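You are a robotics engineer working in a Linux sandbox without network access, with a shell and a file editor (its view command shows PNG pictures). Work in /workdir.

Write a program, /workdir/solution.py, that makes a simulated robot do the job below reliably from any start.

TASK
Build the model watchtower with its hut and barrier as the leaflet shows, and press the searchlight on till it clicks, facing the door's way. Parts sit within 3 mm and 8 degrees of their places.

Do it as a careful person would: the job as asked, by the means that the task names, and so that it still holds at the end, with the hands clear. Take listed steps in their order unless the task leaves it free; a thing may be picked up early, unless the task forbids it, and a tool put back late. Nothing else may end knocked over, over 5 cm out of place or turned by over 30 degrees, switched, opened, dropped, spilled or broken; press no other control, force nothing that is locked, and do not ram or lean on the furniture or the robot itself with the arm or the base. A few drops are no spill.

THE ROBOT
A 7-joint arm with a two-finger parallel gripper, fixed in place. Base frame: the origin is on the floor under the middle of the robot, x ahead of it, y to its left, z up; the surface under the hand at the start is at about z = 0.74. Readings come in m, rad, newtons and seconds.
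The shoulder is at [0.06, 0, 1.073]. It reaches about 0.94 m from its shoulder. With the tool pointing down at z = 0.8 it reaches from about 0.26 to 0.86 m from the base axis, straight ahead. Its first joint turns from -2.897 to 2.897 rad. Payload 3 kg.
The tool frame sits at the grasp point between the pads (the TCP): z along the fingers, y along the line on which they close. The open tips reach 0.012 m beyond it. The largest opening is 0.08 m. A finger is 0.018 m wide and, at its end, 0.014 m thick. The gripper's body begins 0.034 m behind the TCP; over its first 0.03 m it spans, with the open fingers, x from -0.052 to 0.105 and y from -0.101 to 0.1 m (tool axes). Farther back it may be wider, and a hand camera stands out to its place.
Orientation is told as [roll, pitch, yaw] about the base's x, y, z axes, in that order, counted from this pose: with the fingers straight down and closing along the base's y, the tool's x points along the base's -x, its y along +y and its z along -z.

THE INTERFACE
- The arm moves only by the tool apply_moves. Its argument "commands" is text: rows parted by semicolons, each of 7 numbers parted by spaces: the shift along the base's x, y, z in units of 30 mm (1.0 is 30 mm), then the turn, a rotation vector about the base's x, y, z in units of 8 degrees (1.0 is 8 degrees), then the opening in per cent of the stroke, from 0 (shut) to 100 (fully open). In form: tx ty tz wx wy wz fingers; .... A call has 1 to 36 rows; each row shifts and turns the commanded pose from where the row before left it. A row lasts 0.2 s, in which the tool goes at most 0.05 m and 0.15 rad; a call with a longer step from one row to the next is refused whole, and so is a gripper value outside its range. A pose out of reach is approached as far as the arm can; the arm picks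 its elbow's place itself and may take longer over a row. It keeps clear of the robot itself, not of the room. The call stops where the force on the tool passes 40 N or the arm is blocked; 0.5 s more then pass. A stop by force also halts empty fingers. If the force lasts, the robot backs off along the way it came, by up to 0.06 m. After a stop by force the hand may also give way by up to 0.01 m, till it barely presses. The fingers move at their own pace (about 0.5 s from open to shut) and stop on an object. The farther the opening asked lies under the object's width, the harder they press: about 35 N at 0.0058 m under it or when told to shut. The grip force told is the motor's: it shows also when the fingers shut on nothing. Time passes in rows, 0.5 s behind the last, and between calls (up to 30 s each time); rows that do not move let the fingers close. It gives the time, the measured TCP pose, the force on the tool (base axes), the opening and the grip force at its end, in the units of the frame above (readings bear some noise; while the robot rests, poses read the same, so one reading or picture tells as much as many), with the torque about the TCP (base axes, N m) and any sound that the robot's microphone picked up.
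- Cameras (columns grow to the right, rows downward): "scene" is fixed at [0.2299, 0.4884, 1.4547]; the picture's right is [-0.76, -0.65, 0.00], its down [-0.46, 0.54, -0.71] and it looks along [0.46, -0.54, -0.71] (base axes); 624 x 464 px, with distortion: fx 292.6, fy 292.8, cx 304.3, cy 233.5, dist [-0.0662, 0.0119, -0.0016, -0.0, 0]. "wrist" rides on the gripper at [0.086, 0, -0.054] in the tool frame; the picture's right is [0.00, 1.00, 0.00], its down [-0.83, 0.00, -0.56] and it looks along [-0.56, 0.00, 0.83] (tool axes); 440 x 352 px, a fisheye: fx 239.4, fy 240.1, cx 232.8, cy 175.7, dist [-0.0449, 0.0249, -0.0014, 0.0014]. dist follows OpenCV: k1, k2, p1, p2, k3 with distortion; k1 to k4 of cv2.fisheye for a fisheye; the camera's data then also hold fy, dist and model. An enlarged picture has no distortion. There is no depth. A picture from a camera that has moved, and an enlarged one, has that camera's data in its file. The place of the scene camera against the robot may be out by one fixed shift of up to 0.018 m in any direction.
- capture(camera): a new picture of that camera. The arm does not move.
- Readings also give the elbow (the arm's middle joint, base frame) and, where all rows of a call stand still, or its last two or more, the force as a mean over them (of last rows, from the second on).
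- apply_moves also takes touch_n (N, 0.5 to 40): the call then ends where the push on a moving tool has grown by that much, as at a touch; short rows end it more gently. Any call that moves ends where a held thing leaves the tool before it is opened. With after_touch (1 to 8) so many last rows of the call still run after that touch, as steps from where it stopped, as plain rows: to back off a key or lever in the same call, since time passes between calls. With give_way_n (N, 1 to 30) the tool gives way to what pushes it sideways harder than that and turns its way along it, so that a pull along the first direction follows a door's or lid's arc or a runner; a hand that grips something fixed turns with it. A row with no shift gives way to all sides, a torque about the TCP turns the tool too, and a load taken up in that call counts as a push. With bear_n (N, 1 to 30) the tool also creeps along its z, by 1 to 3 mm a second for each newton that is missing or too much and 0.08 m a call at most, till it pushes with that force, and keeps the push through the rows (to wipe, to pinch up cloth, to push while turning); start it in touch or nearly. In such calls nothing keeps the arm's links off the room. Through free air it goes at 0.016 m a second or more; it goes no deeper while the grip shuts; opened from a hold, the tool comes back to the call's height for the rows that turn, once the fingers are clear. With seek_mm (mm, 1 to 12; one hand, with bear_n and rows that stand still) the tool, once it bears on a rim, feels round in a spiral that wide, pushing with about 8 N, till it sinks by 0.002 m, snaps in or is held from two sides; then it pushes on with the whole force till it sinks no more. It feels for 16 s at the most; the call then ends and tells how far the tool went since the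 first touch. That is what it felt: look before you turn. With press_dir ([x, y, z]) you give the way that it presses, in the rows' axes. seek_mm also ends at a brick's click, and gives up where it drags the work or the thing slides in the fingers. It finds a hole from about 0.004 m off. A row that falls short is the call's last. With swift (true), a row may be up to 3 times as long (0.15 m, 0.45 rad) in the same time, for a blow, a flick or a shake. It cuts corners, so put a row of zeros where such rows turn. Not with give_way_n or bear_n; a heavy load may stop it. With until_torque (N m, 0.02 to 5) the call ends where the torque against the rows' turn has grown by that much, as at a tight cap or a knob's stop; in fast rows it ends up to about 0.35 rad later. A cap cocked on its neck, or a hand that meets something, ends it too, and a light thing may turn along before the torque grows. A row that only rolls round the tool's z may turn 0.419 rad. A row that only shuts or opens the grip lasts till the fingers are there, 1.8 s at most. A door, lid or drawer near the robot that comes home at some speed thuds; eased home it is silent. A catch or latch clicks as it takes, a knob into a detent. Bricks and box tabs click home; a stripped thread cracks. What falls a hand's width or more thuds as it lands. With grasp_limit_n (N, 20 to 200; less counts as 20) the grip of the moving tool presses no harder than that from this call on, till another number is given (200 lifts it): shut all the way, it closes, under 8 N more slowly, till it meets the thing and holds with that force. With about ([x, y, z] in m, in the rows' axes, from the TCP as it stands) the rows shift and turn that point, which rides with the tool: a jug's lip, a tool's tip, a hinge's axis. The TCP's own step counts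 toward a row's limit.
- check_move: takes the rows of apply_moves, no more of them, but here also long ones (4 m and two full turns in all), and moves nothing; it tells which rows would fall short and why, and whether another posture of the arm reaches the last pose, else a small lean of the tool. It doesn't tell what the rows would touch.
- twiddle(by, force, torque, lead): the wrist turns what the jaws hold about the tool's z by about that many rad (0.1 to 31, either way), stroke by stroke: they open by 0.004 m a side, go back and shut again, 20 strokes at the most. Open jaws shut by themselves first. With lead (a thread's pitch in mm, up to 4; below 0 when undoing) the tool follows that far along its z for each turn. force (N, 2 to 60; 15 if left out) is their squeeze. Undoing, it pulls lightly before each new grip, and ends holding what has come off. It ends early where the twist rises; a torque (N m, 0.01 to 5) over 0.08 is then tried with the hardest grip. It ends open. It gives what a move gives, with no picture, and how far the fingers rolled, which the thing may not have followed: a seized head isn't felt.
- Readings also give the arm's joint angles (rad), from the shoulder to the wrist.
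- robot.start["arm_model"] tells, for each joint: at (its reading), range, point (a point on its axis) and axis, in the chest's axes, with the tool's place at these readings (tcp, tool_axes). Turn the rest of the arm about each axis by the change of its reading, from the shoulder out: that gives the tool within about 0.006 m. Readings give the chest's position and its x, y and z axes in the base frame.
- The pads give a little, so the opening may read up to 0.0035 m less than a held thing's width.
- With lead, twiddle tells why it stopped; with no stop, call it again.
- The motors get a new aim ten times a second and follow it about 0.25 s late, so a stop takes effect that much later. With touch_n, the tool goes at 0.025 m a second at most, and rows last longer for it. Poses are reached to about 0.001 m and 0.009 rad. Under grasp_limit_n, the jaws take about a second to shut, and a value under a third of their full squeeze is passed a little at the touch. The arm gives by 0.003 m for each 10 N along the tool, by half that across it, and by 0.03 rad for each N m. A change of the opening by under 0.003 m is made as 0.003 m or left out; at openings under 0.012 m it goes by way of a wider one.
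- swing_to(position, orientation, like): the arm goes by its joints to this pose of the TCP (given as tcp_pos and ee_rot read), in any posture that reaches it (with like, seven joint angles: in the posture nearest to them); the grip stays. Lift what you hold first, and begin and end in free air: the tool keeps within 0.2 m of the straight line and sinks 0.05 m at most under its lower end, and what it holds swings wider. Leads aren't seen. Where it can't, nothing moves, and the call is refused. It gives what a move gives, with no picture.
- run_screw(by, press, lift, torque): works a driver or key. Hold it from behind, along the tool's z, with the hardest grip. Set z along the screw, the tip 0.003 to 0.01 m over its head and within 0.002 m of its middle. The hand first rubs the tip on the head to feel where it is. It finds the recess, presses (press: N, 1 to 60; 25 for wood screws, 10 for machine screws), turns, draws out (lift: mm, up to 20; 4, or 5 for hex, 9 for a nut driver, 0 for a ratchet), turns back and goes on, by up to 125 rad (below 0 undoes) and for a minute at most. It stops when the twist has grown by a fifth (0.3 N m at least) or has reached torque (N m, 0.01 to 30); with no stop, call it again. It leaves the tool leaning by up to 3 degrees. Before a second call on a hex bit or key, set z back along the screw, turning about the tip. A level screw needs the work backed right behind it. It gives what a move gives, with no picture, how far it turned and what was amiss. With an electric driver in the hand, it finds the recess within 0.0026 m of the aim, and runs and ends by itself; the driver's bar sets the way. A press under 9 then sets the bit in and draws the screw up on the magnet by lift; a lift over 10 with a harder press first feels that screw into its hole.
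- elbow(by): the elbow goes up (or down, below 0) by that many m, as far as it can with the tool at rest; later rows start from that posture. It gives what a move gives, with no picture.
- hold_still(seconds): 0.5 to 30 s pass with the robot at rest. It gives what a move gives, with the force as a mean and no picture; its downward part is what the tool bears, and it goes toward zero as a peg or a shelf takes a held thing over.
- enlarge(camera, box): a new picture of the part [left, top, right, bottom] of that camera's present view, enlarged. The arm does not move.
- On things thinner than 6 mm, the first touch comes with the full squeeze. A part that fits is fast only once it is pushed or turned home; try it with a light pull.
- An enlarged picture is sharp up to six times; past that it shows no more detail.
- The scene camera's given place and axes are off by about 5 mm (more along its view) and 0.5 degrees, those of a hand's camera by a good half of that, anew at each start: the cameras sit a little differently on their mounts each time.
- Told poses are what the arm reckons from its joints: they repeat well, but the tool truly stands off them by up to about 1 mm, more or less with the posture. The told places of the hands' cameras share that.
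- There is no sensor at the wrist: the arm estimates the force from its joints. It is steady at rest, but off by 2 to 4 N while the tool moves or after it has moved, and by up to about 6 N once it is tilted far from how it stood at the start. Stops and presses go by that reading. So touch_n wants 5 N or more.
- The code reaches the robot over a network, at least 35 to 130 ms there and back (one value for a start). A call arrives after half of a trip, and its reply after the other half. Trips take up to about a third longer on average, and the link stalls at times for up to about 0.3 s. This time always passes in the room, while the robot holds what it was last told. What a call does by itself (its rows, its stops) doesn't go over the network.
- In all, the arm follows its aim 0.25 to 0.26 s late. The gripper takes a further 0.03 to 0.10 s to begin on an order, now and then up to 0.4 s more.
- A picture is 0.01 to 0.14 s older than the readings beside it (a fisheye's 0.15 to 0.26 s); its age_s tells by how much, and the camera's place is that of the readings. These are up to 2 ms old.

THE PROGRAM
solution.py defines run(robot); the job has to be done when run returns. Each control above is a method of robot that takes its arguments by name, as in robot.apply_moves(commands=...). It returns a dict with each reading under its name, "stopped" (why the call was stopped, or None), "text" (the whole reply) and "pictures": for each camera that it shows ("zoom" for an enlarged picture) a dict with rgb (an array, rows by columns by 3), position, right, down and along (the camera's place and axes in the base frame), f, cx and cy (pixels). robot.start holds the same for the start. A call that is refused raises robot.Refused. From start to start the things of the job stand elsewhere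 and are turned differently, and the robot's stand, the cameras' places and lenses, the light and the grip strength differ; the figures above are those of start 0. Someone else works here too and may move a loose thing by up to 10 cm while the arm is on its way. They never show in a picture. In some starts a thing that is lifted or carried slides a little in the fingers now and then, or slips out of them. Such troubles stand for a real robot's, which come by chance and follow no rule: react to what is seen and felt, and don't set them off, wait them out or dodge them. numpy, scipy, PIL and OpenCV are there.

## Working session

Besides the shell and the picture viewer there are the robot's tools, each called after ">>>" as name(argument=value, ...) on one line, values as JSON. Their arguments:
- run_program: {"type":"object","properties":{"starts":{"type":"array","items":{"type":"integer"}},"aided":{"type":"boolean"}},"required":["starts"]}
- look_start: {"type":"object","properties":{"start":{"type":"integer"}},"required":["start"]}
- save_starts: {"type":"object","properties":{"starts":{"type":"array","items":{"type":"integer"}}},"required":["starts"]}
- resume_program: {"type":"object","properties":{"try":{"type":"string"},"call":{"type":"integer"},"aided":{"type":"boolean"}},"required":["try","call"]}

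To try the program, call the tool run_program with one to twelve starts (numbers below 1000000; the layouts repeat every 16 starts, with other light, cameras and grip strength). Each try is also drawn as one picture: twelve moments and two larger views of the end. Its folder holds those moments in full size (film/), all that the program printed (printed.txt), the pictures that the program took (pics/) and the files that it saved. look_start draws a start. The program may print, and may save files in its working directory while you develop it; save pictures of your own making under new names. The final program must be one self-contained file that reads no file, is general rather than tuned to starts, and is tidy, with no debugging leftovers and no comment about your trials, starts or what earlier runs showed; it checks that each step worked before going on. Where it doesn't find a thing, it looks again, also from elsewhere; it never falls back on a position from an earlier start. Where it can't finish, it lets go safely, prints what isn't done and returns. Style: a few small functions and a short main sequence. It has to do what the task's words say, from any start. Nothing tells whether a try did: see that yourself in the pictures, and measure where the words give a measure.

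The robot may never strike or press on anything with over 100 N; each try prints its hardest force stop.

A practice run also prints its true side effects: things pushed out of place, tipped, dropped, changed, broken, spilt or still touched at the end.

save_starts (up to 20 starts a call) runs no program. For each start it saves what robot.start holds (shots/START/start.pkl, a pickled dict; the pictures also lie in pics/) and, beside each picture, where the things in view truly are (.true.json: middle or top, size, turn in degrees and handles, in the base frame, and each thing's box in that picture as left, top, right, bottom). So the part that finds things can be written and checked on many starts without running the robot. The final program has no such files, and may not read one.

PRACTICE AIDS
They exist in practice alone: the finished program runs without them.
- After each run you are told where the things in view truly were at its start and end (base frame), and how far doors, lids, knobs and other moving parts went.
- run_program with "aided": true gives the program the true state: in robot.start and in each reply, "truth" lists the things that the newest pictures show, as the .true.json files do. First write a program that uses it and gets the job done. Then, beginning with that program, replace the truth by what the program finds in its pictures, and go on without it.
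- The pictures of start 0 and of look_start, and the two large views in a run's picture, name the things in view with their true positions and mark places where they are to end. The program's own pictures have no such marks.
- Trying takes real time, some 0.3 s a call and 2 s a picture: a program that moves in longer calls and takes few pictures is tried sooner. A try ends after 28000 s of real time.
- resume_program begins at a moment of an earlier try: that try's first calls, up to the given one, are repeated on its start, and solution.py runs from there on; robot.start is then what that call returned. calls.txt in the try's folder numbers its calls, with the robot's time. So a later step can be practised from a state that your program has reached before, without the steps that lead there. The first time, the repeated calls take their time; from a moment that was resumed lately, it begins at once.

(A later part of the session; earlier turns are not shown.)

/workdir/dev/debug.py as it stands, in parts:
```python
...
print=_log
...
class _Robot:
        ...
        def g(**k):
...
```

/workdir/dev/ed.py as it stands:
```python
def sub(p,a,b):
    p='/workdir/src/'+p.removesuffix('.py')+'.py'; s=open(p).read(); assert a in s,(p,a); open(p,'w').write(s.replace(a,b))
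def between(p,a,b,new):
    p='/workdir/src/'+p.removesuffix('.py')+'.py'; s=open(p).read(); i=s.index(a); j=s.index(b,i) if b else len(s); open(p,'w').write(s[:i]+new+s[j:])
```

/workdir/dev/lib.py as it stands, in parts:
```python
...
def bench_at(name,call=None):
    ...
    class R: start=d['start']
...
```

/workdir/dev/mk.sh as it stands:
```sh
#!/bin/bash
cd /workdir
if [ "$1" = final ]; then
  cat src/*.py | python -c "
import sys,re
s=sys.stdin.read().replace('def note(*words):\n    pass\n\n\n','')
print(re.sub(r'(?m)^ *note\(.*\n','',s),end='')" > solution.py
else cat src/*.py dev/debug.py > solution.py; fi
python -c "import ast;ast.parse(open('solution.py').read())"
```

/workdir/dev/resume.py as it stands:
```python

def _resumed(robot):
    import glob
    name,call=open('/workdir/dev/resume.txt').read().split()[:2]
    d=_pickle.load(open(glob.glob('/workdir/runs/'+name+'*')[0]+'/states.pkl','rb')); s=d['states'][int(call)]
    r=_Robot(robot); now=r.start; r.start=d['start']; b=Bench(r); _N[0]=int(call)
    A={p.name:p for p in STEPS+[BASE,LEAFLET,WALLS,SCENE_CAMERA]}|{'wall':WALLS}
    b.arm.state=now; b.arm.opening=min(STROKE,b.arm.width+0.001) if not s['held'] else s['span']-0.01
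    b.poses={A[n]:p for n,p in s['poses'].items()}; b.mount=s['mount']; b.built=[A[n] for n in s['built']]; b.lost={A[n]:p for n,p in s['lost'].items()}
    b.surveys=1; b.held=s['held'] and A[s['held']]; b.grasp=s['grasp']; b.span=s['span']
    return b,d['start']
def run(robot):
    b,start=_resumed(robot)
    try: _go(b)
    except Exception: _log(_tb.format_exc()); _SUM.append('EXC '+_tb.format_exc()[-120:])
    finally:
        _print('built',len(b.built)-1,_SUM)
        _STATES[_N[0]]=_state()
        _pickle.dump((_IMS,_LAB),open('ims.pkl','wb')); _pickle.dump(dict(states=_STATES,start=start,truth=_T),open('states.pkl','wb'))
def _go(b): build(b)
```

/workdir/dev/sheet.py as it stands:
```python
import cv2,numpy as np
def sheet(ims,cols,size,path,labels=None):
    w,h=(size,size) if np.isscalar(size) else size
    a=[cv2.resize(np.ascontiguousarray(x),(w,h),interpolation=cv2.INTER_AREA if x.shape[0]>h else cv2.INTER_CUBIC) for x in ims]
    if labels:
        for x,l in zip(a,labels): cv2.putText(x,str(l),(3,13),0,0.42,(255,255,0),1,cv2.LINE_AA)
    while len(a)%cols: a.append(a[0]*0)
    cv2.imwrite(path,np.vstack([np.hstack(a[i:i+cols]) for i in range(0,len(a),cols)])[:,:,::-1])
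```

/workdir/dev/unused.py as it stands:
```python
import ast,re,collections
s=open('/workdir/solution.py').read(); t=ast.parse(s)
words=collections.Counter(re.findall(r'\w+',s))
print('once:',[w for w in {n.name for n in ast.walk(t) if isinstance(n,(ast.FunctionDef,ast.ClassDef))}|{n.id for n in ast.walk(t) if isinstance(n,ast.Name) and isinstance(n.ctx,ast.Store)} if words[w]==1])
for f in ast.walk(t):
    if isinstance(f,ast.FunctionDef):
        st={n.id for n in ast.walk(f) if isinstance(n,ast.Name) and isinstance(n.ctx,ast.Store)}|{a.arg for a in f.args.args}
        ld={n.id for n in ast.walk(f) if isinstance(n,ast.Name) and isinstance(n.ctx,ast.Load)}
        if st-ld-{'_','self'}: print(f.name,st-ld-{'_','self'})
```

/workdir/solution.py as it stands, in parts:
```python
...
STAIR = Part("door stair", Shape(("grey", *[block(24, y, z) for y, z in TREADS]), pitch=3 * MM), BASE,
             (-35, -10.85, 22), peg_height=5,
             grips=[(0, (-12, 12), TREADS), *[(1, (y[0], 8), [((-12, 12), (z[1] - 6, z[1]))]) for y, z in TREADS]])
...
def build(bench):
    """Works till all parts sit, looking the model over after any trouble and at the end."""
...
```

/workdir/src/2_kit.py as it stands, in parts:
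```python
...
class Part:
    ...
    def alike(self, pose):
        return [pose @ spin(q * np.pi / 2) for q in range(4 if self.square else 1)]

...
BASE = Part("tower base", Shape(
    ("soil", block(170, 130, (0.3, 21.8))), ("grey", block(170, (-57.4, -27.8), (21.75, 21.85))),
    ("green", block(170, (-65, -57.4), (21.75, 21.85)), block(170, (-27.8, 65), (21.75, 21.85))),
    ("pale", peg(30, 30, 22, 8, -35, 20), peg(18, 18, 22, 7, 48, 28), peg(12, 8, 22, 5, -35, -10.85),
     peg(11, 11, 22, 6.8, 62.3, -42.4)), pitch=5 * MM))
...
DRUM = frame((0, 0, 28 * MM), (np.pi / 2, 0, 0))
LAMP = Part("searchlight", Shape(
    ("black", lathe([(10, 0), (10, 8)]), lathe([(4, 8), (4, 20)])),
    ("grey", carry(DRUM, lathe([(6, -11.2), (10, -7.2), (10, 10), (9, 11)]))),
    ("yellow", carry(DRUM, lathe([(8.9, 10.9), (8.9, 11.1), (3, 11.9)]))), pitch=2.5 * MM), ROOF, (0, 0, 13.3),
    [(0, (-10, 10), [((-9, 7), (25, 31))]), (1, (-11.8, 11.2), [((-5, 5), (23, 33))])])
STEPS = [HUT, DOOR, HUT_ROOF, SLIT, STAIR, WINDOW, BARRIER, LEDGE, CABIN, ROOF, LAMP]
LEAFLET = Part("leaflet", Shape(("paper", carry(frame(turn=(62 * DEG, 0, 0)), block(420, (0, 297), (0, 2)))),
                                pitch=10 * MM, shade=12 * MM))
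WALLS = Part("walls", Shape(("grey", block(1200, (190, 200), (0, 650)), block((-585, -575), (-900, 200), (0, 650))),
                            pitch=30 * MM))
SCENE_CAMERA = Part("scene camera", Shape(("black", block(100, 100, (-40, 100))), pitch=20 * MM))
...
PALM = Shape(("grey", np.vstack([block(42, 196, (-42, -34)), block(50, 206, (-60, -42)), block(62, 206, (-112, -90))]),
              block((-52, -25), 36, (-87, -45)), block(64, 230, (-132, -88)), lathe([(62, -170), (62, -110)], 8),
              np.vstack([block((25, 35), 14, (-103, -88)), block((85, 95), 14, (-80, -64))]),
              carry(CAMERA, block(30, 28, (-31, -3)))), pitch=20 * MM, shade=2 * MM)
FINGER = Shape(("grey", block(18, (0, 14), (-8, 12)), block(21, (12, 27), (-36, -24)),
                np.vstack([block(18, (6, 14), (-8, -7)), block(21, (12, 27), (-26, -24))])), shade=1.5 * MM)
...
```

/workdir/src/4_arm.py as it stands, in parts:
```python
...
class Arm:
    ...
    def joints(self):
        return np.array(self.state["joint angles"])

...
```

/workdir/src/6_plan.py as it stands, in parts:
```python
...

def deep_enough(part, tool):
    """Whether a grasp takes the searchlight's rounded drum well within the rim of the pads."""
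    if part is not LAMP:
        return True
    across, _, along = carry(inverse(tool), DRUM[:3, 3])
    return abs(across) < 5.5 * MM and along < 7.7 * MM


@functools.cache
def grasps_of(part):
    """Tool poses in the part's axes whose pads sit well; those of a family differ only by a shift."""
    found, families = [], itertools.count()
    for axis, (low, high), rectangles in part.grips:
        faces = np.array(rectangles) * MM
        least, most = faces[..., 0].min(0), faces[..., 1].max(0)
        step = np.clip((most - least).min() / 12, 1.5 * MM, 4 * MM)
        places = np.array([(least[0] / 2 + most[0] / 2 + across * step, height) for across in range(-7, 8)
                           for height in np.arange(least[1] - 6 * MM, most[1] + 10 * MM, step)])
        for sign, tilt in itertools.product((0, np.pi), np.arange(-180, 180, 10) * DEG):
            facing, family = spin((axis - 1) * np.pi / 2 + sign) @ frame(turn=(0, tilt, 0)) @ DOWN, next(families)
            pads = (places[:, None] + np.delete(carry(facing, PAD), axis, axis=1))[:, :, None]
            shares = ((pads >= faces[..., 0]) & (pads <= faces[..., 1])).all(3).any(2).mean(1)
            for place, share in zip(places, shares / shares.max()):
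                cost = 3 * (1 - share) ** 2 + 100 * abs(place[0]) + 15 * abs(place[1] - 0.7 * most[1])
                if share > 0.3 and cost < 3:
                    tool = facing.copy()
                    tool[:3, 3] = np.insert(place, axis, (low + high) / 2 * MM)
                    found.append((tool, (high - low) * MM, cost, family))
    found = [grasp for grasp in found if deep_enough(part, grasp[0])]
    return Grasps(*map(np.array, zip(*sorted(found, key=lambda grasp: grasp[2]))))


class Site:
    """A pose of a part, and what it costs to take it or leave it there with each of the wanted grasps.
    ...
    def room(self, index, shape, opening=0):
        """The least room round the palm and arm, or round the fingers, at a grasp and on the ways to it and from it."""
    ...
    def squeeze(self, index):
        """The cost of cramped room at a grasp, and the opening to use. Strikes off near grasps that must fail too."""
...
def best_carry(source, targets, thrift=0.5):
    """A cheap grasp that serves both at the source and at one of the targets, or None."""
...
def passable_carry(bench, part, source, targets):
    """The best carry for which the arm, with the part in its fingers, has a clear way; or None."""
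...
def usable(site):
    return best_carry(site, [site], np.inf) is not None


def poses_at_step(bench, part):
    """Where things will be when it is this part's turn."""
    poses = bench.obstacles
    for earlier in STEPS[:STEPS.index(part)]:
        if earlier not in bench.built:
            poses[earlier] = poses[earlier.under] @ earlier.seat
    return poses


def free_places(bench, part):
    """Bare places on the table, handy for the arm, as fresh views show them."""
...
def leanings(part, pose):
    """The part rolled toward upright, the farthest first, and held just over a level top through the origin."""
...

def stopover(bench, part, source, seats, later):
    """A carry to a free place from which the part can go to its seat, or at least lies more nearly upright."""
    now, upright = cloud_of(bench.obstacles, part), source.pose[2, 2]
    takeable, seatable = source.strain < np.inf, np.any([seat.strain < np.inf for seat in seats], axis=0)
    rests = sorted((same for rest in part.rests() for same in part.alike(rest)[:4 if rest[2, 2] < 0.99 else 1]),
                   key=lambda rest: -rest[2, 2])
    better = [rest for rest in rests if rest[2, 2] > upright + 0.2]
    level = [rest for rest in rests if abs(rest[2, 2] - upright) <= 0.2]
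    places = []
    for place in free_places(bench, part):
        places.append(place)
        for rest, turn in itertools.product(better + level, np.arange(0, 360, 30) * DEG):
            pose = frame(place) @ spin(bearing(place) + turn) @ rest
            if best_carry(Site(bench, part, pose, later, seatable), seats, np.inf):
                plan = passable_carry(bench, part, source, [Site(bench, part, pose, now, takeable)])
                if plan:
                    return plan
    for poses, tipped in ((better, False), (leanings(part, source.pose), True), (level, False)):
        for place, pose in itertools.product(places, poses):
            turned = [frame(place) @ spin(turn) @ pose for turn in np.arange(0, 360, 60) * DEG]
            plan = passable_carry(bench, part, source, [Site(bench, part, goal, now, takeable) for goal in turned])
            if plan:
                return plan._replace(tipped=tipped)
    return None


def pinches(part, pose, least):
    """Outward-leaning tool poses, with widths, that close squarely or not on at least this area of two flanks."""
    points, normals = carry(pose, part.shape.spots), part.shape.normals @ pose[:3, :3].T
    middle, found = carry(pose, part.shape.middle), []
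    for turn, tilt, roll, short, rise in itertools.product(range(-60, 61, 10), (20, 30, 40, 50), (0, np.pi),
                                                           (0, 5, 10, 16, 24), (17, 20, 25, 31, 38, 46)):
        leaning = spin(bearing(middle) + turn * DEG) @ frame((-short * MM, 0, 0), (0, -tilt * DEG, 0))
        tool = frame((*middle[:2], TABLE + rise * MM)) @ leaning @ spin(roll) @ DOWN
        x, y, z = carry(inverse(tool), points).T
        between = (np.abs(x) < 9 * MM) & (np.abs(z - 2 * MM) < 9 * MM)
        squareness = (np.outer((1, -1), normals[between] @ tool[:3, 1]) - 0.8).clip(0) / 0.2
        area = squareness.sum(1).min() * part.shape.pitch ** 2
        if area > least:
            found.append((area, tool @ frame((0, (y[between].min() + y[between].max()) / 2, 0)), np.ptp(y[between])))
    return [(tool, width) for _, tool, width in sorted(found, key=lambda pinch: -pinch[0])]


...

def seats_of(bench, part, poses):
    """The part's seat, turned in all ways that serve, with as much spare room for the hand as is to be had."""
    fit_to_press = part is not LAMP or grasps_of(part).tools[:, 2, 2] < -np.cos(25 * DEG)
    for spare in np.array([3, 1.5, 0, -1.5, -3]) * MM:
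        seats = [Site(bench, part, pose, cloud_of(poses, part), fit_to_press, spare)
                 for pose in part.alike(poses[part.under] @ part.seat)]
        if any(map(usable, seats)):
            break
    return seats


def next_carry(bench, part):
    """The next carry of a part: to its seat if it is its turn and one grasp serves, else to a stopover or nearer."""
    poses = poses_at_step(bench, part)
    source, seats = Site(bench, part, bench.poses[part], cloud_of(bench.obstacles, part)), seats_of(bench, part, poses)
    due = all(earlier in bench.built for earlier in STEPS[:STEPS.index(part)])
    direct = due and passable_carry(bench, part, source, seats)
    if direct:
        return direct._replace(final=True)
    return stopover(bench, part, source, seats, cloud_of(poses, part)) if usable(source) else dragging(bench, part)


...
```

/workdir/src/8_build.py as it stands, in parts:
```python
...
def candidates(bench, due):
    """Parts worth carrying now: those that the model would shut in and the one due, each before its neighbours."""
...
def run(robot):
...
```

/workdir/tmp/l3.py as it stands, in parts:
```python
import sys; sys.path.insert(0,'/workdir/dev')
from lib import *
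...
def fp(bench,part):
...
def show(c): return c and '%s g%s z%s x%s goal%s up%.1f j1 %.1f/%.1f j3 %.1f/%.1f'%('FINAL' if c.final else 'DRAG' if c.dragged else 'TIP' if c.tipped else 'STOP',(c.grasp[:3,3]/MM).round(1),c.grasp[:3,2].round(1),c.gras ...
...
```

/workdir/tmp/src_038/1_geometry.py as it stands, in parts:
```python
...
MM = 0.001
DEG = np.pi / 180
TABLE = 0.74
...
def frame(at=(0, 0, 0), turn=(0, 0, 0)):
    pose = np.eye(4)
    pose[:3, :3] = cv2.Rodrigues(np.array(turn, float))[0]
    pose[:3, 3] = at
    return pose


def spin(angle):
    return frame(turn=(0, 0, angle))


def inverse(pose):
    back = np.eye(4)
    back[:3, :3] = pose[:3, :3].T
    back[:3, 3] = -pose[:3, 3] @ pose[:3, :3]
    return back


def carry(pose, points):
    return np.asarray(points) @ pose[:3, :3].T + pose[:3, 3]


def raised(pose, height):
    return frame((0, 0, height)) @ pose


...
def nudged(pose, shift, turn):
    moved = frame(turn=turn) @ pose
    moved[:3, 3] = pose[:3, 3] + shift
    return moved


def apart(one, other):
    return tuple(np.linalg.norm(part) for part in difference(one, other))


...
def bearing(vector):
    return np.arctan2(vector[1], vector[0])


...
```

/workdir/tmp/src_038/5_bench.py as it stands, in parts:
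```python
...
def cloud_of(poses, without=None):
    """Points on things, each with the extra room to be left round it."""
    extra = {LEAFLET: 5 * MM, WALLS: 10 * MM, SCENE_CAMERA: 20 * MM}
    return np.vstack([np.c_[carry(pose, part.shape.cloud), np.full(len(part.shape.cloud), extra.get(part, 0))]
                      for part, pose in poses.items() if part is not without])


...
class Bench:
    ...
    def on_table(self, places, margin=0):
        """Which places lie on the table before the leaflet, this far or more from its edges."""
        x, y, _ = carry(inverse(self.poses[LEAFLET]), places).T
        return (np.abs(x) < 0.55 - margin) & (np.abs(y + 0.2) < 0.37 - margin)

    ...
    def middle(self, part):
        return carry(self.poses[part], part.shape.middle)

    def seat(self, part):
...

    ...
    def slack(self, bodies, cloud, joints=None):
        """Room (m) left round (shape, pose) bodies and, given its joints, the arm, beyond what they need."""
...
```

```bash
cd /workdir; cat > tmp/e.py <<'E'
import sys; sys.path.insert(0,'/workdir/dev')
from ed import *
between('6_plan','def deep_enough(','@functools.cache\ndef grasps_of','')
sub('6_plan','''    found = [grasp for grasp in found if deep_enough(part, grasp[0])]
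''','')
sub('6_plan','''def seats_of(bench, part, poses):''','''def source_of(bench, part):
    """The part where it lies. If there is room, the searchlight's rounded drum is to sit well within the pads."""
    tools = grasps_of(part).tools
    across, _, along = np.einsum("nij,ni->jn", tools[:, :3, :3], DRUM[:3, 3] - tools[:, :3, 3])
    for wanted in [(np.abs(across) < 5.5 * MM) & (along < 7.7 * MM), True] if part is LAMP else [True]:
        source = Site(bench, part, bench.poses[part], cloud_of(bench.obstacles, part), wanted)
        if usable(source):
            break
    return source


def seats_of(bench, part, poses):''')
sub('6_plan','''    source, seats = Site(bench, part, bench.poses[part], cloud_of(bench.obstacles, part)), seats_of(bench, part, poses)''','''    source, seats = source_of(bench, part), seats_of(bench, part, poses)''')
between('6_plan','def stopover(','def pinches(','''def turnings(place, pose):
    """A pose about the origin, taken to a place and turned all round; those with the top toward the robot first."""
    turned = [frame(place) @ spin(turn) @ pose for turn in np.arange(0, 360, 60) * DEG]
    return sorted(turned, key=lambda goal: goal[:2, 2] @ place[:2])


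def stopover(bench, part, source, seats, later):
    """A carry to a free place from which the part can go to its seat, or at least is easier to set upright."""
    now, upright = cloud_of(bench.obstacles, part), source.pose[2, 2]
    takeable, seatable = source.strain < np.inf, np.any([seat.strain < np.inf for seat in seats], axis=0)
    rests = sorted((same for rest in part.rests() for same in part.alike(rest)[:4 if rest[2, 2] < 0.99 else 1]),
                   key=lambda rest: -rest[2, 2])
    better = [rest for rest in rests if rest[2, 2] > upright + 0.2]
    level = [rest for rest in rests if abs(rest[2, 2] - upright) <= 0.2]
    places = []
    for place in free_places(bench, part):
        places.append(place)
        for rest, turn in itertools.product(better + level, np.arange(0, 360, 30) * DEG):
            pose = frame(place) @ spin(bearing(place) + turn) @ rest
            if best_carry(Site(bench, part, pose, later, seatable), seats, np.inf):
                plan = passable_carry(bench, part, source, [Site(bench, part, pose, now, takeable)])
                if plan:
                    return plan
    for poses, count, tipped in ((better, 6, False), (leanings(part, source.pose), 6, True), (level, 2, False)):
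        for place, pose in itertools.product(places, poses):
            targets = [Site(bench, part, goal, now, takeable) for goal in turnings(place, pose)[:count]]
            plan = passable_carry(bench, part, source, targets)
            if plan:
                return plan._replace(tipped=tipped)
    return None


''')
E
python tmp/e.py
(OMP_NUM_THREADS=1 python tmp/l3.py 0 > tmp/o0.txt 2>&1 &  OMP_NUM_THREADS=1 python tmp/l3.py 1 > tmp/o1.txt 2>&1; wait); cat tmp/o0.txt tmp/o1.txt | awk '/^start/{printf "\n%s",$1; $1=""} {printf " | %s %s", $1,$2; for(i=3;i<=NF;i++) if($i~/^up/) printf " %s",$i}' ; grep -A2 "start215" tmp/o0.txt
```

```text
start128 |  3s up1.0 | 1s FINAL up1.0
start131 |  3s up1.0 | 1s FINAL up1.0
start134 |  1s up1.0 | 1s FINAL up1.0
start138 |  32s up1.0 | 2s FINAL up1.0
start141 |  2s up1.0 | 0s FINAL up1.0
start207 |  3s up1.0 | 1s FINAL up1.0
start213 |  2s up1.0 | 0s FINAL up1.0
start216 |  4s up1.0 | 0s FINAL up1.0
start218 |  41s up1.0 | 1s FINAL up1.0
start220 |  1s up1.0 | 0s FINAL up1.0
start222 |  2s up1.0 | 1s FINAL up1.0
start221 |  25s up0.1 | 2s STOP up1.0 | 0s FINAL up1.0
start215 |  3s up1.0 | 0s FINAL up1.0
start130 |  26s up0.0 | 1s STOP up1.0 | 0s FINAL up1.0
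start133 |  2s up1.0 | 0s FINAL up1.0
start137 |  27s up0.0 | 28s STOP up0.0 | 29s STOP up0.0 | 25s STOP up0.0
start140 |  29s up0.0 | 2s STOP up1.0 | 0s FINAL up1.0
start201 |  25s up0.0 | 2s STOP up1.0 | 1s FINAL up1.0
start212 |  2s up1.0 | 0s FINAL up1.0
start215 |  26s up0.0 | 2s STOP up1.0 | 0s FINAL up1.0
start217 |  28s up0.0 | 23s STOP up0.0 | 23s STOP up0.0 | 21s STOP up0.0
start219 |  24s up1.0 | 1s FINAL up1.0
start221 |  4s up1.0 | 0s FINAL up1.0
start223 |  2s up1.0 | 1s FINAL up1.0
start215 |  3s up1.0 | 0s FINAL up1.0start215 3s STOP g[-7.5 -0.3 39.5] z[ 0.6  0.  -0.8] x[-0.8  0.  -0.6] goal[0.48 0.32] up1.0 j1 0.5/1.5 j3 0.0/-0.7
         0s FINAL g[ 0.  -0.3 27.5] z[-0.2  0.  -1. ] x[-1.   0.   0.2] goal[0.5  0.07] up1.0 j1 0.7/0.1 j3 0.0/0.0
```

```bash
cd /workdir; grep -A3 "start137\|start217" tmp/o1.txt; cat > tmp/l5.py <<'E'
import sys; sys.path.insert(0,'/workdir/dev'); sys.path.insert(0,'/workdir/tmp')
from lib import *
from l3 import fp,show
b=bench_at('038_start217',371); b.surveys=1
c=next_carry(b,LAMP); b.poses[LAMP]=c.goal; print(show(c)); print(c.goal)
src=source_of(b,LAMP); g=src.grasps
fam={}
for i in np.flatnonzero(src.strain<np.inf):
    if src.strain[i]<np.inf and src.squeeze(i)[0]<np.inf: fam.setdefault(g.families[i],[]).append(i)
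for f,l in fam.items(): print(f,g.tools[l[0],:3,2],g.tools[l[0],:3,0],len(l),'strain %.1f'%src.strain[l[0]],src.joints[l[0]],[tuple((g.tools[i,[0,2],3]/MM).round(1).tolist()) for i in l[:4]])
print([p.round(2) for p in fp(b,LAMP)])
E
OMP_NUM_THREADS=1 python tmp/l5.py
```

```text
start137 27s STOP g[ 6.  -0.3 23. ] z[-1.  0. -0.] x[-0.  0.  1.] goal[ 0.58 -0.03] up0.0 j1 -0.7/-0.8 j3 0.7/0.7
         28s STOP g[ 6.  -0.3 23. ] z[-1.   0.   0.2] x[0.2 0.  1. ] goal[ 0.58 -0.03] up0.0 j1 -0.0/-0.0 j3 0.0/0.0
         29s STOP g[ 6.  -0.3 23. ] z[-1.   0.   0.2] x[0.2 0.  1. ] goal[ 0.58 -0.03] up0.0 j1 -0.0/-0.0 j3 0.0/0.0
         25s STOP g[ 6.  -0.3 23. ] z[-1.   0.   0.2] x[0.2 0.  1. ] goal[ 0.58 -0.03] up0.0 j1 -0.0/-0.0 j3 0.0/0.0
--
start217 28s STOP g[ 6.  -0.3 23. ] z[-1.  0. -0.] x[ 0. -0. -1.] goal[ 0.58 -0.03] up0.0 j1 -0.7/-0.8 j3 0.7/0.7
         23s STOP g[ 7.5 -0.3 27.5] z[-1.   0.   0.2] x[0.2 0.  1. ] goal[ 0.58 -0.03] up0.0 j1 -0.0/-0.0 j3 0.0/0.0
         23s STOP g[ 7.5 -0.3 27.5] z[-1.   0.   0.2] x[0.2 0.  1. ] goal[ 0.58 -0.03] up0.0 j1 -0.0/-0.0 j3 0.0/0.0
         21s STOP g[ 7.5 -0.3 27.5] z[-1.   0.   0.2] x[0.2 0.  1. ] goal[ 0.58 -0.03] up0.0 j1 -0.0/-0.0 j3 0.0/0.0
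STOP g[ 6.  -0.3 23. ] z[-1.  0. -0.] x[ 0. -0. -1.] goal[ 0.58 -0.03] up0.0 j1 -0.7/-0.8 j3 0.7/0.7
[[ 0.    0.87 -0.5   0.58]
 [-0.    0.5   0.87 -0.03]
 [ 1.    0.    0.    0.75]
 [ 0.    0.    0.    1.  ]]
99 [-1.  0. -0.] [-0.  0.  1.] 28 strain 0.4 [-0.83  0.73  0.7   2.23 -0.99  0.54  1.7 ] [(3.0, 23.0), (3.0, 24.5), (3.0, 26.0), (3.0, 27.5)]
117 [-1.  0. -0.] [ 0. -0. -1.] 28 strain 0.4 [-0.83  0.72  0.7   2.23 -0.99  0.54 -1.44] [(3.0, 23.0), (3.0, 24.5), (3.0, 26.0), (3.0, 27.5)]
100 [-0.98  0.    0.17] [0.17 0.   0.98] 19 strain 0.0 [-0.03  0.54  0.    2.23  0.33  0.48  0.71] [(4.5, 23.0), (4.5, 24.5), (4.5, 26.0), (4.5, 27.5)]
116 [-0.98  0.    0.17] [-0.17  0.   -0.98] 19 strain 0.0 [-0.03  0.54  0.    2.23  0.33  0.48 -2.43] [(4.5, 23.0), (4.5, 24.5), (4.5, 26.0), (4.5, 27.5)]
118 [-0.98  0.   -0.17] [ 0.17 -0.   -0.98] 18 strain 0.4 [-0.8   0.7   0.7   2.24 -1.28  0.58 -1.15] [(4.5, 24.5), (4.5, 26.0), (4.5, 27.5), (4.5, 29.0)]
103 [-0.77  0.    0.64] [0.64 0.   0.77] 7 strain 0.7 [-0.18  0.69  0.    1.94  0.59  1.08  0.43] [(6.0, 24.5), (6.0, 26.0), (6.0, 27.5), (6.0, 29.0)]
104 [-0.64  0.    0.77] [0.77 0.   0.64] 8 strain 1.1 [-0.22  0.78  0.    1.83  0.63  1.28  0.4 ] [(6.0, 24.5), (6.0, 23.0), (6.0, 26.0), (6.0, 27.5)]
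102 [-0.87  0.    0.5 ] [0.5  0.   0.87] 10 strain 0.4 [-0.13  0.62  0.    2.05  0.54  0.88  0.48] [(6.0, 24.5), (6.0, 23.0), (6.0, 26.0), (6.0, 27.5)]
114 [-0.87  0.    0.5 ] [-0.5   0.   -0.87] 10 strain 0.4 [-0.13  0.62  0.    2.05  0.54  0.88 -2.66] [(6.0, 24.5), (6.0, 23.0), (6.0, 26.0), (6.0, 27.5)]
101 [-0.94  0.    0.34] [0.34 0.   0.94] 10 strain 0.2 [-0.08  0.57  0.    2.15  0.47  0.68  0.57] [(6.0, 23.0), (6.0, 24.5), (6.0, 26.0), (6.0, 27.5)]
115 [-0.94  0.    0.34] [-0.34  0.   -0.94] 10 strain 0.2 [-0.08  0.57  0.    2.15  0.47  0.68 -2.57] [(6.0, 23.0), (6.0, 24.5), (6.0, 26.0), (6.0, 27.5)]
120 [-0.87  0.   -0.5 ] [ 0.5  -0.   -0.87] 9 strain 0.4 [ 0.01  0.53  0.    2.27 -1.44  0.45 -0.72] [(6.0, 27.5), (6.0, 26.0), (6.0, 29.0), (6.0, 30.5)]
119 [-0.94  0.   -0.34] [ 0.34 -0.   -0.94] 10 strain 0.5 [-0.74  0.68  0.7   2.26 -1.51  0.67 -0.91] [(6.0, 26.0), (6.0, 27.5), (6.0, 24.5), (6.0, 29.0)]
[array([ 0.57, -0.02,  0.74]), array([0.43, 0.38, 0.74]), array([0.63, 0.04, 0.74]), array([0.58, 0.  , 0.74]), array([ 0.56, -0.16,  0.74]), array([ 0.52, -0.24,  0.74]), array([0.39, 0.42, 0.74]), array([0.37, 0.5 , 0.74]), array([0.47, 0.4 , 0.74]), array([ 0.56, -0.15,  0.74]), array([ 0.58, -0.01,  0.74]), array([ 0.56, -0.25,  0.74])]
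```

```bash
cd /workdir; cat > tmp/e.py <<'E'
import sys; sys.path.insert(0,'/workdir/dev')
from ed import *
between('6_plan','def source_of(','def seats_of(','')
between('6_plan','def turnings(','def stopover(','''def turnings(place, pose):
    """A pose about the origin, taken to a place and turned all round."""
    return [frame(place) @ spin(turn) @ pose for turn in np.arange(0, 360, 60) * DEG]


''')
sub('6_plan','''def poses_at_step(''','''def source_at(bench, part, pose):
    """The site where a part is taken. If there is room, the searchlight's rounded drum goes well within the pads."""
    tools = grasps_of(part).tools
    across, _, along = np.einsum("nij,ni->jn", tools[:, :3, :3], DRUM[:3, 3] - tools[:, :3, 3])
    for wanted in [(np.abs(across) < 5.5 * MM) & (along < 7.7 * MM), True] if part is LAMP else [True]:
        source = Site(bench, part, pose, cloud_of(bench.obstacles, part), wanted)
        if usable(source):
            break
    return source


def poses_at_step(''')
sub('6_plan','source_of(bench, part), seats_of','source_at(bench, part, bench.poses[part]), seats_of')
between('6_plan','    for poses, count, tipped in','def pinches(','''    higher = [Site(bench, part, goal, now) for place in places[:2] for rest in better for goal in turnings(place, rest)]
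    leaning = list(leanings(part, source.pose))
    for poses, onward in ((better, []), (leaning, []), (level, higher), (level, [])):
        for place, pose in itertools.product(places, poses):
            targets = [Site(bench, part, goal, now, takeable) for goal in turnings(place, pose)
                       if not onward or best_carry(source_at(bench, part, goal), onward, np.inf)]
            plan = targets and passable_carry(bench, part, source, targets)
            if plan:
                return plan._replace(tipped=poses is leaning)
    return None


''')
E
python tmp/e.py
cat > tmp/sum.sh <<'E'
cat tmp/o0.txt tmp/o1.txt | awk '/^[a-zA-Z]/{printf "\n%s",$1; $0=substr($0,length($1)+1)} {printf " | %s %s", $1,$2; for(i=3;i<=NF;i++) if($i~/^up/) printf " %s",$i}'
E
(OMP_NUM_THREADS=1 python tmp/l3.py 0 > tmp/o0.txt 2>&1 &  OMP_NUM_THREADS=1 python tmp/l3.py 1 > tmp/o1.txt 2>&1; wait); bash tmp/sum.sh | grep "up0"
```

```text
start221 | 29s STOP up0.1 | 4s STOP up1.0 | 0s FINAL up1.0
start130 | 32s STOP up0.0 | 1s STOP up1.0 | 0s FINAL up1.0
start137 | 33s STOP up0.0 | 2s STOP up1.0 | 1s FINAL up1.0
start140 | 33s STOP up0.0 | 2s STOP up1.0 | 0s FINAL up1.0
start201 | 31s STOP up0.0 | 2s STOP up1.0 | 1s FINAL up1.0
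start215 | 27s STOP up0.0 | 2s STOP up1.0 | 1s FINAL up1.0
start217 | 33s STOP up0.0 | 2s STOP up1.0 | 1s FINAL up1.0
```

```bash
cd /workdir; cat > tmp/sim.py <<'E'
import sys; sys.path.insert(0,'/workdir/dev'); sys.path.insert(0,'/workdir/tmp')
from lib import *
from l3 import fp,show
CASES=[]
for r in sorted(glob.glob('/workdir/runs/038*')+glob.glob('/workdir/runs/028*')):
    seen=set()
    for l in open(r+'/log.txt'):
        if ' plan ' in l and 'None' not in l:
            n=l.split()[3]+l.split()[4]
            if n not in seen: seen.add(n); CASES.append((os.path.basename(r),int(l.split()[0])))
def perturb(seed):
    rng=np.random.default_rng(seed); run,call=CASES[rng.integers(len(CASES))]
    b=bench_at(run,call); b.surveys=1
    due=next(p for p in STEPS if p not in b.built)
    if b.lost or b.held or any(p not in b.poses for p in STEPS): return None
    others=cloud_of({p:q for p,q in b.poses.items() if p not in (WALLS,SCENE_CAMERA)},due); mode='move' if rng.random()<.5 else 'fall'
    for _ in range(100):
        a=rng.uniform(0,6.28); d=rng.uniform(.03,.1) if mode=='move' else rng.uniform(0,.08); m=b.middle(due); at=np.r_[m[:2]+d*np.array([np.cos(a),np.sin(a)]),TABLE]
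        if mode=='move': pose=frame(at)@spin(rng.uniform(-.5,.5))@frame((-m[0],-m[1],-TABLE))@b.poses[due]
        else: R=due.rests(); pose=frame(at)@spin(rng.uniform(0,6.28))@R[rng.integers(len(R))]
        if b.on_table(at,.03) and cdist(carry(pose,due.shape.cloud)[::3,:2],others[::3,:2]).min()>(.015 if mode=='move' else .004): break
    else: return None
    b.poses[due]=pose
    return b,due,'%d %s %d %s %s r%.2f up%.1f'%(seed,run[9:],call,mode,due.name.split()[-1],np.hypot(*pose[:2,3]),pose[2,2])
def play(b,due,verbose=False):
    steps=[]
    for k in range(16):
        plan=None
        try:
            for part in candidates(b,due):
                plan=next_carry(b,part)
                if verbose: print(part.name,show(plan))
                if plan: break
        except Trouble as t:
            steps.append('NONE')
            if steps[-3:]==['NONE']*3: return False,steps
            continue
        b.failures[part,plan.family]+=.5
        steps.append(('F' if plan.final else 'D' if plan.dragged else 'T' if plan.tipped else 'S')+('' if part is due else ':'+part.name.split()[-1]))
        if plan.final: return True,steps
        if plan.tipped:
            rest=max((s for r in part.rests() for s in part.alike(r)),key=lambda r:r[2,:3]@plan.goal[2,:3])
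            turn=Rotation.align_vectors([[0,0,1]],[plan.goal[:3,:3]@rest[2,:3]])[0].as_rotvec(); pose=nudged(plan.goal,0,turn)
            b.poses[part]=raised(pose,TABLE-carry(pose,part.shape.corners)[:,2].min())
        else: b.poses[part]=plan.goal
    return False,steps
if __name__=='__main__':
    for seed in range(int(sys.argv[1]),int(sys.argv[2]),2):
        c=perturb(seed)
        if c:
            t=time.process_time(); ok,steps=play(*c[:2]); print('ok  ' if ok else 'FAIL',c[2],' '.join(steps),'%.0fs'%(time.process_time()-t),flush=True)
E
(OMP_NUM_THREADS=1 nohup python tmp/sim.py 0 300 > tmp/o0.txt 2>&1 &  OMP_NUM_THREADS=1 nohup python tmp/sim.py 1 300 > tmp/o1.txt 2>&1; wait); cat tmp/o?.txt | wc -l; grep -hv "^ok" tmp/o?.txt
```

```text
Still running in the background as job /tmp/bash_jobs.1000/94e79f37161d (pid 12435).
```

```bash
cd /workdir; cat tmp/o?.txt | wc -l; grep -hv "^ok" tmp/o?.txt; cat tmp/o?.txt | awk 'NF>11'
```

```text
237
ok   4 218 115 fall hut r0.85 up-1.0 D:roof S S F 48s
ok   8 217 427 fall searchlight r0.56 up0.0 S S F 27s
ok   40 214 139 fall hut r0.82 up0.0 S:cabin S:storey D:stair S F 22s
ok   74 134 152 fall hut r0.77 up0.0 D:stair S F 11s
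ok   76 214 161 fall hut r0.81 up-1.0 S:storey D:stair S F 19s
ok   82 217 371 fall searchlight r0.60 up0.1 S S F 32s
ok   172 138 167 fall roof r0.87 up1.0 NONE D F 14s
ok   178 214 139 move hut r0.84 up1.0 S:cabin S:storey D:stair F 14s
ok   192 220 162 fall roof r0.59 up-0.8 T T F 94s
ok   202 133 329 move searchlight r0.68 up-0.0 S S F 33s
ok   7 222 365 fall searchlight r0.46 up0.1 S S F 34s
ok   59 219 189 fall stair r0.92 up0.0 D T F 49s
ok   61 141 108 fall hut r0.63 up-1.0 S:roof S F 16s
ok   69 130 174 fall hut r0.79 up0.0 D:searchlight D:searchlight F 7s
ok   93 223 128 fall hut r0.70 up-1.0 D:stair S F 16s
ok   99 223 156 fall storey r0.73 up0.0 D:stair S F 12s
ok   105 137 108 fall hut r0.91 up0.0 D:stair D D F 10s
ok   129 213 338 move searchlight r0.72 up0.0 S S F 28s
ok   155 131 191 fall stair r0.80 up-0.8 T T F 127s
ok   169 221 410 fall searchlight r0.70 up0.0 S S F 36s
ok   187 214 202 move roof r0.76 up1.0 S:storey D:stair F 14s
ok   203 137 369 move searchlight r0.64 up-0.0 S S F 40s
ok   217 218 215 fall stair r0.63 up0.0 T S F 74s
```

```bash
cd /workdir; cat tmp/o?.txt | wc -l; grep -hv "^ok" tmp/o?.txt; tail -qn1 tmp/o?.txt; ps aux | grep sim.py | head -3
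```

```text
290
ok   278 213 161 move roof r0.56 up1.0 F 16s
ok   299 219 311 move searchlight r0.76 up0.0 S F 34s
agent    12957  0.0  0.0   4320  2624 ?        S    00:50   0:00 grep sim.py
```

```bash
cd /workdir; cat > dev/x_lamp.py <<'E'

def _go(b):
    def adv(b,_a=advance):
        if STAIR in b.built: raise SystemError('enough')
        _a(b)
    globals()['advance']=adv
    build(b)
E
echo "038_start214 136" > dev/resume.txt; dev/mk.sh; cat dev/resume.py dev/x_lamp.py >> solution.py
```

```text
(no output)
```

>>> resume_program(try="038_start214", call=136, aided=true)

```text
start 214: the program ran to its end; ended at 664 s after 263 calls; force stops 0; side effects: none; picture: runs/044_start214/film.png
truly, at the start (base frame, m): tower base middle [0.532, 0.448, 0.755], turned 105.0 degrees; door storey middle [0.65, 0.035, 0.77], turned 173.0 degrees; slit storey middle [0.676, 0.47, 0.763], turned 56.0 degrees; window storey middle [0.659, -0.054, 0.766], turned 13.0 degrees; tower ledge middle [0.74, 0.281, 0.751], turned -62.0 degrees; lookout cabin middle [0.648, 0.635, 0.762], turned 143.0 degrees; railed roof middle [0.788, 0.055, 0.752], turned 137.0 degrees; door stair middle [0.723, 0.569, 0.749], turned -100.0 degrees; sentry hut middle [0.523, 0.591, 0.764], turned 82.0 degrees; pointed roof middle [0.709, 0.372, 0.751], turned -121.0 degrees; striped barrier middle [0.619, 0.269, 0.752], turned 146.0 degrees; searchlight middle [0.458, 0.191, 0.75], turned 177.0 degrees
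truly, at the end (base frame, m): tower base middle [0.531, 0.448, 0.755], turned 105.0 degrees; door storey middle [0.521, 0.409, 0.792], turned 105.0 degrees; slit storey middle [0.521, 0.409, 0.837], turned 15.0 degrees; window storey middle [0.659, -0.054, 0.766], turned 13.0 degrees; tower ledge middle [0.74, 0.281, 0.751], turned -62.0 degrees; lookout cabin middle [0.563, 0.146, 0.762], turned 105.0 degrees; railed roof middle [0.788, 0.055, 0.752], turned 137.0 degrees; door stair middle [0.555, 0.418, 0.771], turned 105.0 degrees; sentry hut middle [0.492, 0.487, 0.786], turned 105.0 degrees; pointed roof middle [0.492, 0.487, 0.815], turned -75.0 degrees; striped barrier middle [0.619, 0.269, 0.752], turned 146.0 degrees; searchlight middle [0.458, 0.191, 0.75], turned 177.0 degrees; leaflet middle [0.929, 0.35, 0.873], turned -90.0 degrees
built 5 ['stop:cabin', 'stop:storey', 'drag:stair', 'drag:stair', 'drag:stair', 'drag:stair', 'stop:stair', "EXC  STAIR in b.built: raise SystemError('enough')\n                         ^^^^^^^^^^^^^^^^^^^^^^^^^^^\nSystemError: enough\n"]
```

```bash
cd /workdir; grep "plan\|TROUBLE\|REFUSED" runs/044_start214/log.txt | cut -c1-170; tail -3 tmp/o0.txt;  echo "038_start221 442" > dev/resume.txt; dev/mk.sh; cat dev/resume.py >> solution.py
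```

```text
136 246s plan door stair None cpu9
139 258s plan lookout cabin STOP grasp [ 0.  0. 27.] z[ 0.5 -0.  -0.9] x[ 0.9 -0.   0.5] span54 open70/70 goal[562.2 147.2 739.9] up1.0 j3 0.0/0.7 cpu10
161 290s plan door stair None cpu14
165 299s plan slit storey STOP grasp [ 0.   0.  25.7] z[ 0.  0. -1.] x[-0.  1.  0.] span44 open60/60 goal[502.2 -72.8 739.9] up1.0 j3 0.0/-0.7 cpu15
185 327s plan door stair DRAG grasp [ 0.1 -3.5 17. ] z[-0.8  0.1 -0.6] x[-0.6  0.1  0.8] span27 open41/41 goal[706.4 516.4 740. ] up1.0 j3 0.0/0.0 cpu18
191 336s plan door stair DRAG grasp [ 0.1 -3.5 17. ] z[-0.8  0.1 -0.6] x[-0.6  0.1  0.8] span27 open41/41 goal[737.4 507.9 740. ] up1.0 j3 0.0/0.0 cpu22
212 369s plan door stair DRAG grasp [ 0.  -3.8 17. ] z[-0.6  0.  -0.8] x[-0.8  0.   0.6] span25 open39/39 goal[688.7 478.5 740. ] up1.0 j3 0.0/0.0 cpu31
218 383s plan door stair DRAG grasp [ 5.1 -3.  17. ] z[-0.3  0.  -0.9] x[-0.9  0.   0.3] span23 open37/37 goal[687.8 473.5 740. ] up1.0 j3 0.7/0.7 cpu37
244 435s plan sentry hut FINAL grasp [ 0.  0. 28.] z[ 0.  0. -1.] x[-0. -1.  0.] span34 open50/50 goal[494.4 488.9 762. ] up1.0 j3 0.0/0.0 cpu44
264 463s plan door storey FINAL grasp [ 0.  0. 38.] z[ 0.  0. -1.] x[-0.  1.  0.] span44 open60/60 goal[523.2 410.7 762. ] up1.0 j3 0.0/0.0 cpu47
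286 497s plan pointed roof FINAL grasp [ 0.   0.  16.5] z[ 0.  0. -1.] x[-0. -1.  0.] span42 open58/58 goal[494.4 488.9 804. ] up1.0 j3 0.0/0.0 cpu56
304 530s plan slit storey FINAL grasp [ 0.   0.  25.7] z[-0.2  0.  -1. ] x[-1.   0.   0.2] span44 open60/60 goal[521.  409.6 814. ] up1.0 j3 0.0/0.0 cpu58
326 566s plan door stair STOP grasp [ 0.   0.5 16.5] z[ 0.  0. -1.] x[-0. -1.  0.] span24 open40/40 goal[502.8 -68.9 739.9] up1.0 j3 0.0/0.7 cpu62
347 597s plan door stair FINAL grasp [ 0.  -7.  19.5] z[-0.   0.5 -0.9] x[-0.   0.9  0.5] span24 open40/40 goal[553.2 418.7 762. ] up1.0 j3 0.0/0.0 cpu65
FAIL 294 131 191 fall stair r0.79 up0.0 S:storey NONE NONE NONE 41s
ok   296 130 420 move ledge r0.54 up1.0 F 4s
ok   298 212 188 fall storey r0.72 up-1.0 S F 7s
```

>>> resume_program(try="038_start221", call=442, aided=true)

```text
start 221: the program ran to its end; ended at 948 s after 123 calls; force stops 0; side effects: none; picture: runs/045_start221/film.png
truly, at the start (base frame, m): tower base middle [0.397, 0.583, 0.755], turned -50.0 degrees; door storey middle [0.305, 0.722, 0.77], turned -27.0 degrees; slit storey middle [0.22, 0.569, 0.763], turned 84.0 degrees; window storey middle [0.541, 0.41, 0.766], turned -42.0 degrees; tower ledge middle [0.551, 0.533, 0.751], turned 58.0 degrees; lookout cabin middle [0.224, 0.796, 0.762], turned 124.0 degrees; railed roof middle [0.428, 0.74, 0.752], turned -108.0 degrees; door stair middle [0.16, 0.653, 0.749], turned -82.0 degrees; sentry hut middle [0.375, 0.432, 0.764], turned -78.0 degrees; pointed roof middle [0.482, 0.675, 0.751], turned 13.0 degrees; striped barrier middle [0.344, 0.345, 0.752], turned 158.0 degrees; searchlight middle [0.588, 0.467, 0.75], turned -175.0 degrees
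truly, at the end (base frame, m): tower base middle [0.397, 0.583, 0.755], turned -50.0 degrees; door storey middle [0.39, 0.623, 0.792], turned -50.0 degrees; slit storey middle [0.39, 0.623, 0.837], turned 40.0 degrees; window storey middle [0.39, 0.623, 0.878], turned -51.0 degrees; tower ledge middle [0.39, 0.623, 0.908], turned 39.0 degrees; lookout cabin middle [0.391, 0.623, 0.933], turned 129.0 degrees; railed roof middle [0.391, 0.623, 0.959], turned -141.0 degrees; door stair middle [0.364, 0.6, 0.771], turned -50.0 degrees; sentry hut middle [0.449, 0.564, 0.786], turned -50.0 degrees; pointed roof middle [0.449, 0.564, 0.815], turned -50.0 degrees; striped barrier middle [0.387, 0.529, 0.774], turned -50.0 degrees; searchlight middle [0.391, 0.623, 0.979], turned -51.0 degrees
built 11 ['stop:searchlight', '#460 the searchlight left the fingers', 'stop:searchlight', '#513 the searchlight does not sit where it should']
```

```bash
cd /workdir; cat runs/045_start221/log.txt | grep -v "after\|aim\|push" | cut -c1-170; tail -3 tmp/o0.txt
```

```text
450 775s plan searchlight STOP grasp [ 0.  -5.5 23.5] z[ 0.   1.  -0.2] x[-0.  -0.2 -1. ] span20 open36/36 goal[125.7 564.9 751.1] up0.1 j3 0.0/0.0 cpu30
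454 793s take searchlight [ 1.4 -0.   0.1] [-0.1 -0.   0.1] m0.87/0.31 [102.8 700.1 751.4] T[102 699 751] y66 t87
457 799s grip -0.3 29.0 [0.4, -1.7, 0.1]
  ~460 like [ 1.5  0.5  0.   2.1 -0.2  0.6 -0.9] got [ 1.5  0.7 -0.   1.7 -0.2  0.8 -1. ] from [ 1.5  0.8 -0.   1.5 -0.1  0.9 -1.1]
  #460 swing_to the held thing left the tool; the commanded pose is now the measured one 
460 803s TROUBLE the searchlight left the fingers
Trying anew: the searchlight left the fingers.
463 806s seen tower base [ 0.2 -2.1  0.1] [-0.   0.   0.1] m0.90/1.91 [397.4 581.8 755.2] T[397 583 755] y-50 t0
480 825s plan searchlight STOP grasp [ 9.  -0.3 27.5] z[-0.9  0.  -0.5] x[-0.5  0.   0.9] span23 open39/39 goal[109.  573.9 741.1] up1.0 j3 0.0/0.0 cpu37
486 835s take searchlight [ 1.6  3.1 -0. ] [ 0.  -0.2  0.5] m0.83/0.22 [ 66.4 650.4 750.1] T[ 65 646 750] y-7 t90
489 840s grip -0.6 29.0 [2.9, -1.2, 0.6]
495 849s held searchlight [ 4.4 -3.  -1.5] [-7.4 -8.2 -0.1] m0.74/0.11
497 854s held searchlight [-0.5  0.4 -0.9] [ 0.   0.1 -0. ] m0.80/0.09
498 856s down T [-0.7  0.2  1.6] [ 0.1  0.  -0.3] [1.3, -3.3, 3.0]
513 877s TROUBLE the searchlight does not sit where it should
Trying anew: the searchlight does not sit where it should.
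518 886s seen tower base [0.4 2.3 0.9] [ 0.2 -0.   0.1] m0.90/1.84 [397.7 584.1 756. ] T[397 583 755] y-50 t0
535 909s plan searchlight FINAL grasp [ 0.  -0.3 27.5] z[-0.2  0.  -1. ] x[-1.   0.   0.2] span23 open39/39 goal[390.4 623.7 960.3] up1.0 j3 0.0/0.0 cpu46
539 915s take searchlight [ 0.3 -0.   0. ] [-0.   0.   0.7] m0.84/0.22 [103.5 578.6 759.1] T[104 578 759] y139 t0
542 920s grip 0.1 28.9 [0.3, -1.1, 0.0]
548 929s held searchlight [-1.8  2.5  0.5] [-0.4 -0.5  0.1] m0.82/0.20
548 929s support railed roof [-0.6  0.9  1.4] [-0.2  0.1 -1.2] m0.50/1.01 [389.8 624.7 960.2] T[390 623 959] y-141 t0
550 933s held searchlight [-0.3 -0.1  0.4] [-0.  0. -0.] m0.81/0.20
550 933s support railed roof [-0.7 -0.4 -0.3] [ 0. -0.  0.] m0.57/0.62 [389.1 624.2 959.8] T[390 623 959] y-141 t0
  #551 apply_moves None {'heard': 'snap'}
551 937s down it fell short [ 0.2  0.3 -1. ] [ 0.1  0.1 -0. ] [-1.3, -1.6, 12.4]
561 947s seen tower base [-1.2 -2.4 -0.4] [ 0.1  0.1 -0.2] m0.89/1.90 [396.6 581.6 754.8] T[397 583 755] y-50 t0
FAIL 294 131 191 fall stair r0.79 up0.0 S:storey NONE NONE NONE 41s
ok   296 130 420 move ledge r0.54 up1.0 F 4s
ok   298 212 188 fall storey r0.72 up-1.0 S F 7s
```

```bash
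cd /workdir; cat > tmp/s2.py <<'E'
import sys; sys.path.insert(0,'/workdir/dev'); sys.path.insert(0,'/workdir/tmp')
from sim import *
b,due,txt=perturb(int(sys.argv[1])); print(txt); p=b.poses[due]; print(p)
print('base frame',carry(inverse(b.poses[BASE]),b.middle(due)),'leaflet frame',carry(inverse(b.poses[LEAFLET]),b.middle(due)),'base',b.poses[BASE][:2,3], [q.name for q in b.built])
print({q.name:round(apart(x,p)[0],3) for q,x in b.poses.items() if apart(x,p)[0]<.22})
src=source_at(b,due,p); print('usable',usable(src))
src=Site(b,due,p,cloud_of(b.obstacles,due))
idx=np.flatnonzero(src.strain<np.inf); print(len(idx))
R=[(min(src.room(i,PALM),src.room(i,FINGER,src.grasps.spans[i]+.006)),src.room(i,PALM),b.slack([],src.cloud,src.joints[i]),i) for i in idx[::max(1,len(idx)//300)]]
for r,pm,a,i in sorted(R)[-5:]: print('%.1f palm %.1f arm %.1f'%(r/MM,pm/MM,a/MM),src.grasps.tools[i,:3,3]/MM,src.tools[i,:3,2])
E
OMP_NUM_THREADS=1 python tmp/s2.py 294; cat tmp/o?.txt | awk '$NF+0>100'
```

```text
294 131 191 fall stair r0.79 up0.0
[[-0.   -0.84  0.54  0.77]
 [ 0.   -0.54 -0.84  0.18]
 [ 1.    0.    0.    0.75]
 [ 0.    0.    0.    1.  ]]
base frame [-0.06  0.13  0.01] leaflet frame [-0.02 -0.06  0.01] base [0.65 0.12] ['tower base', 'sentry hut', 'door storey', 'pointed roof', 'slit storey']
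{'tower base': np.float64(0.135), 'leaflet': np.float64(0.074), 'walls': np.float64(0.074), 'window storey': np.float64(0.096), 'tower ledge': np.float64(0.185), 'door stair': np.float64(0.0), 'sentry hut': np.float64(0.144), 'door storey': np.float64(0.103), 'pointed roof': np.float64(0.152), 'slit storey': np.float64(0.12)}
usable False
3208
-13.8 palm -13.8 arm 34.0 [ 9.  4. 24.] [ 0. -0. -1.]
-13.8 palm -13.8 arm 40.8 [10.5  4.  18. ] [-0.09  0.15 -0.98]
-13.8 palm -13.8 arm 41.0 [10.5  4.  16.5] [-0.09  0.15 -0.98]
-12.9 palm -12.9 arm 40.8 [7.5 4.  9. ] [-0.09  0.15 -0.98]
-12.4 palm -12.4 arm 41.0 [4.5 4.  6. ] [-0.09  0.15 -0.98]
ok   250 140 270 fall barrier r0.84 up0.0 S T F 128s
ok   155 131 191 fall stair r0.80 up-0.8 T T F 127s
```

```bash
cd /workdir; rm -rf runs/039* runs/040* runs/041* runs/042* runs/043* runs/033*; dev/mk.sh; python dev/unused.py; awk 'length>120' src/*.py; df -h . | tail -1
```

```text
once: ['__getattr__', '_VIEWS']
/dev/vda        252G  2.4G   79G   3% /
```

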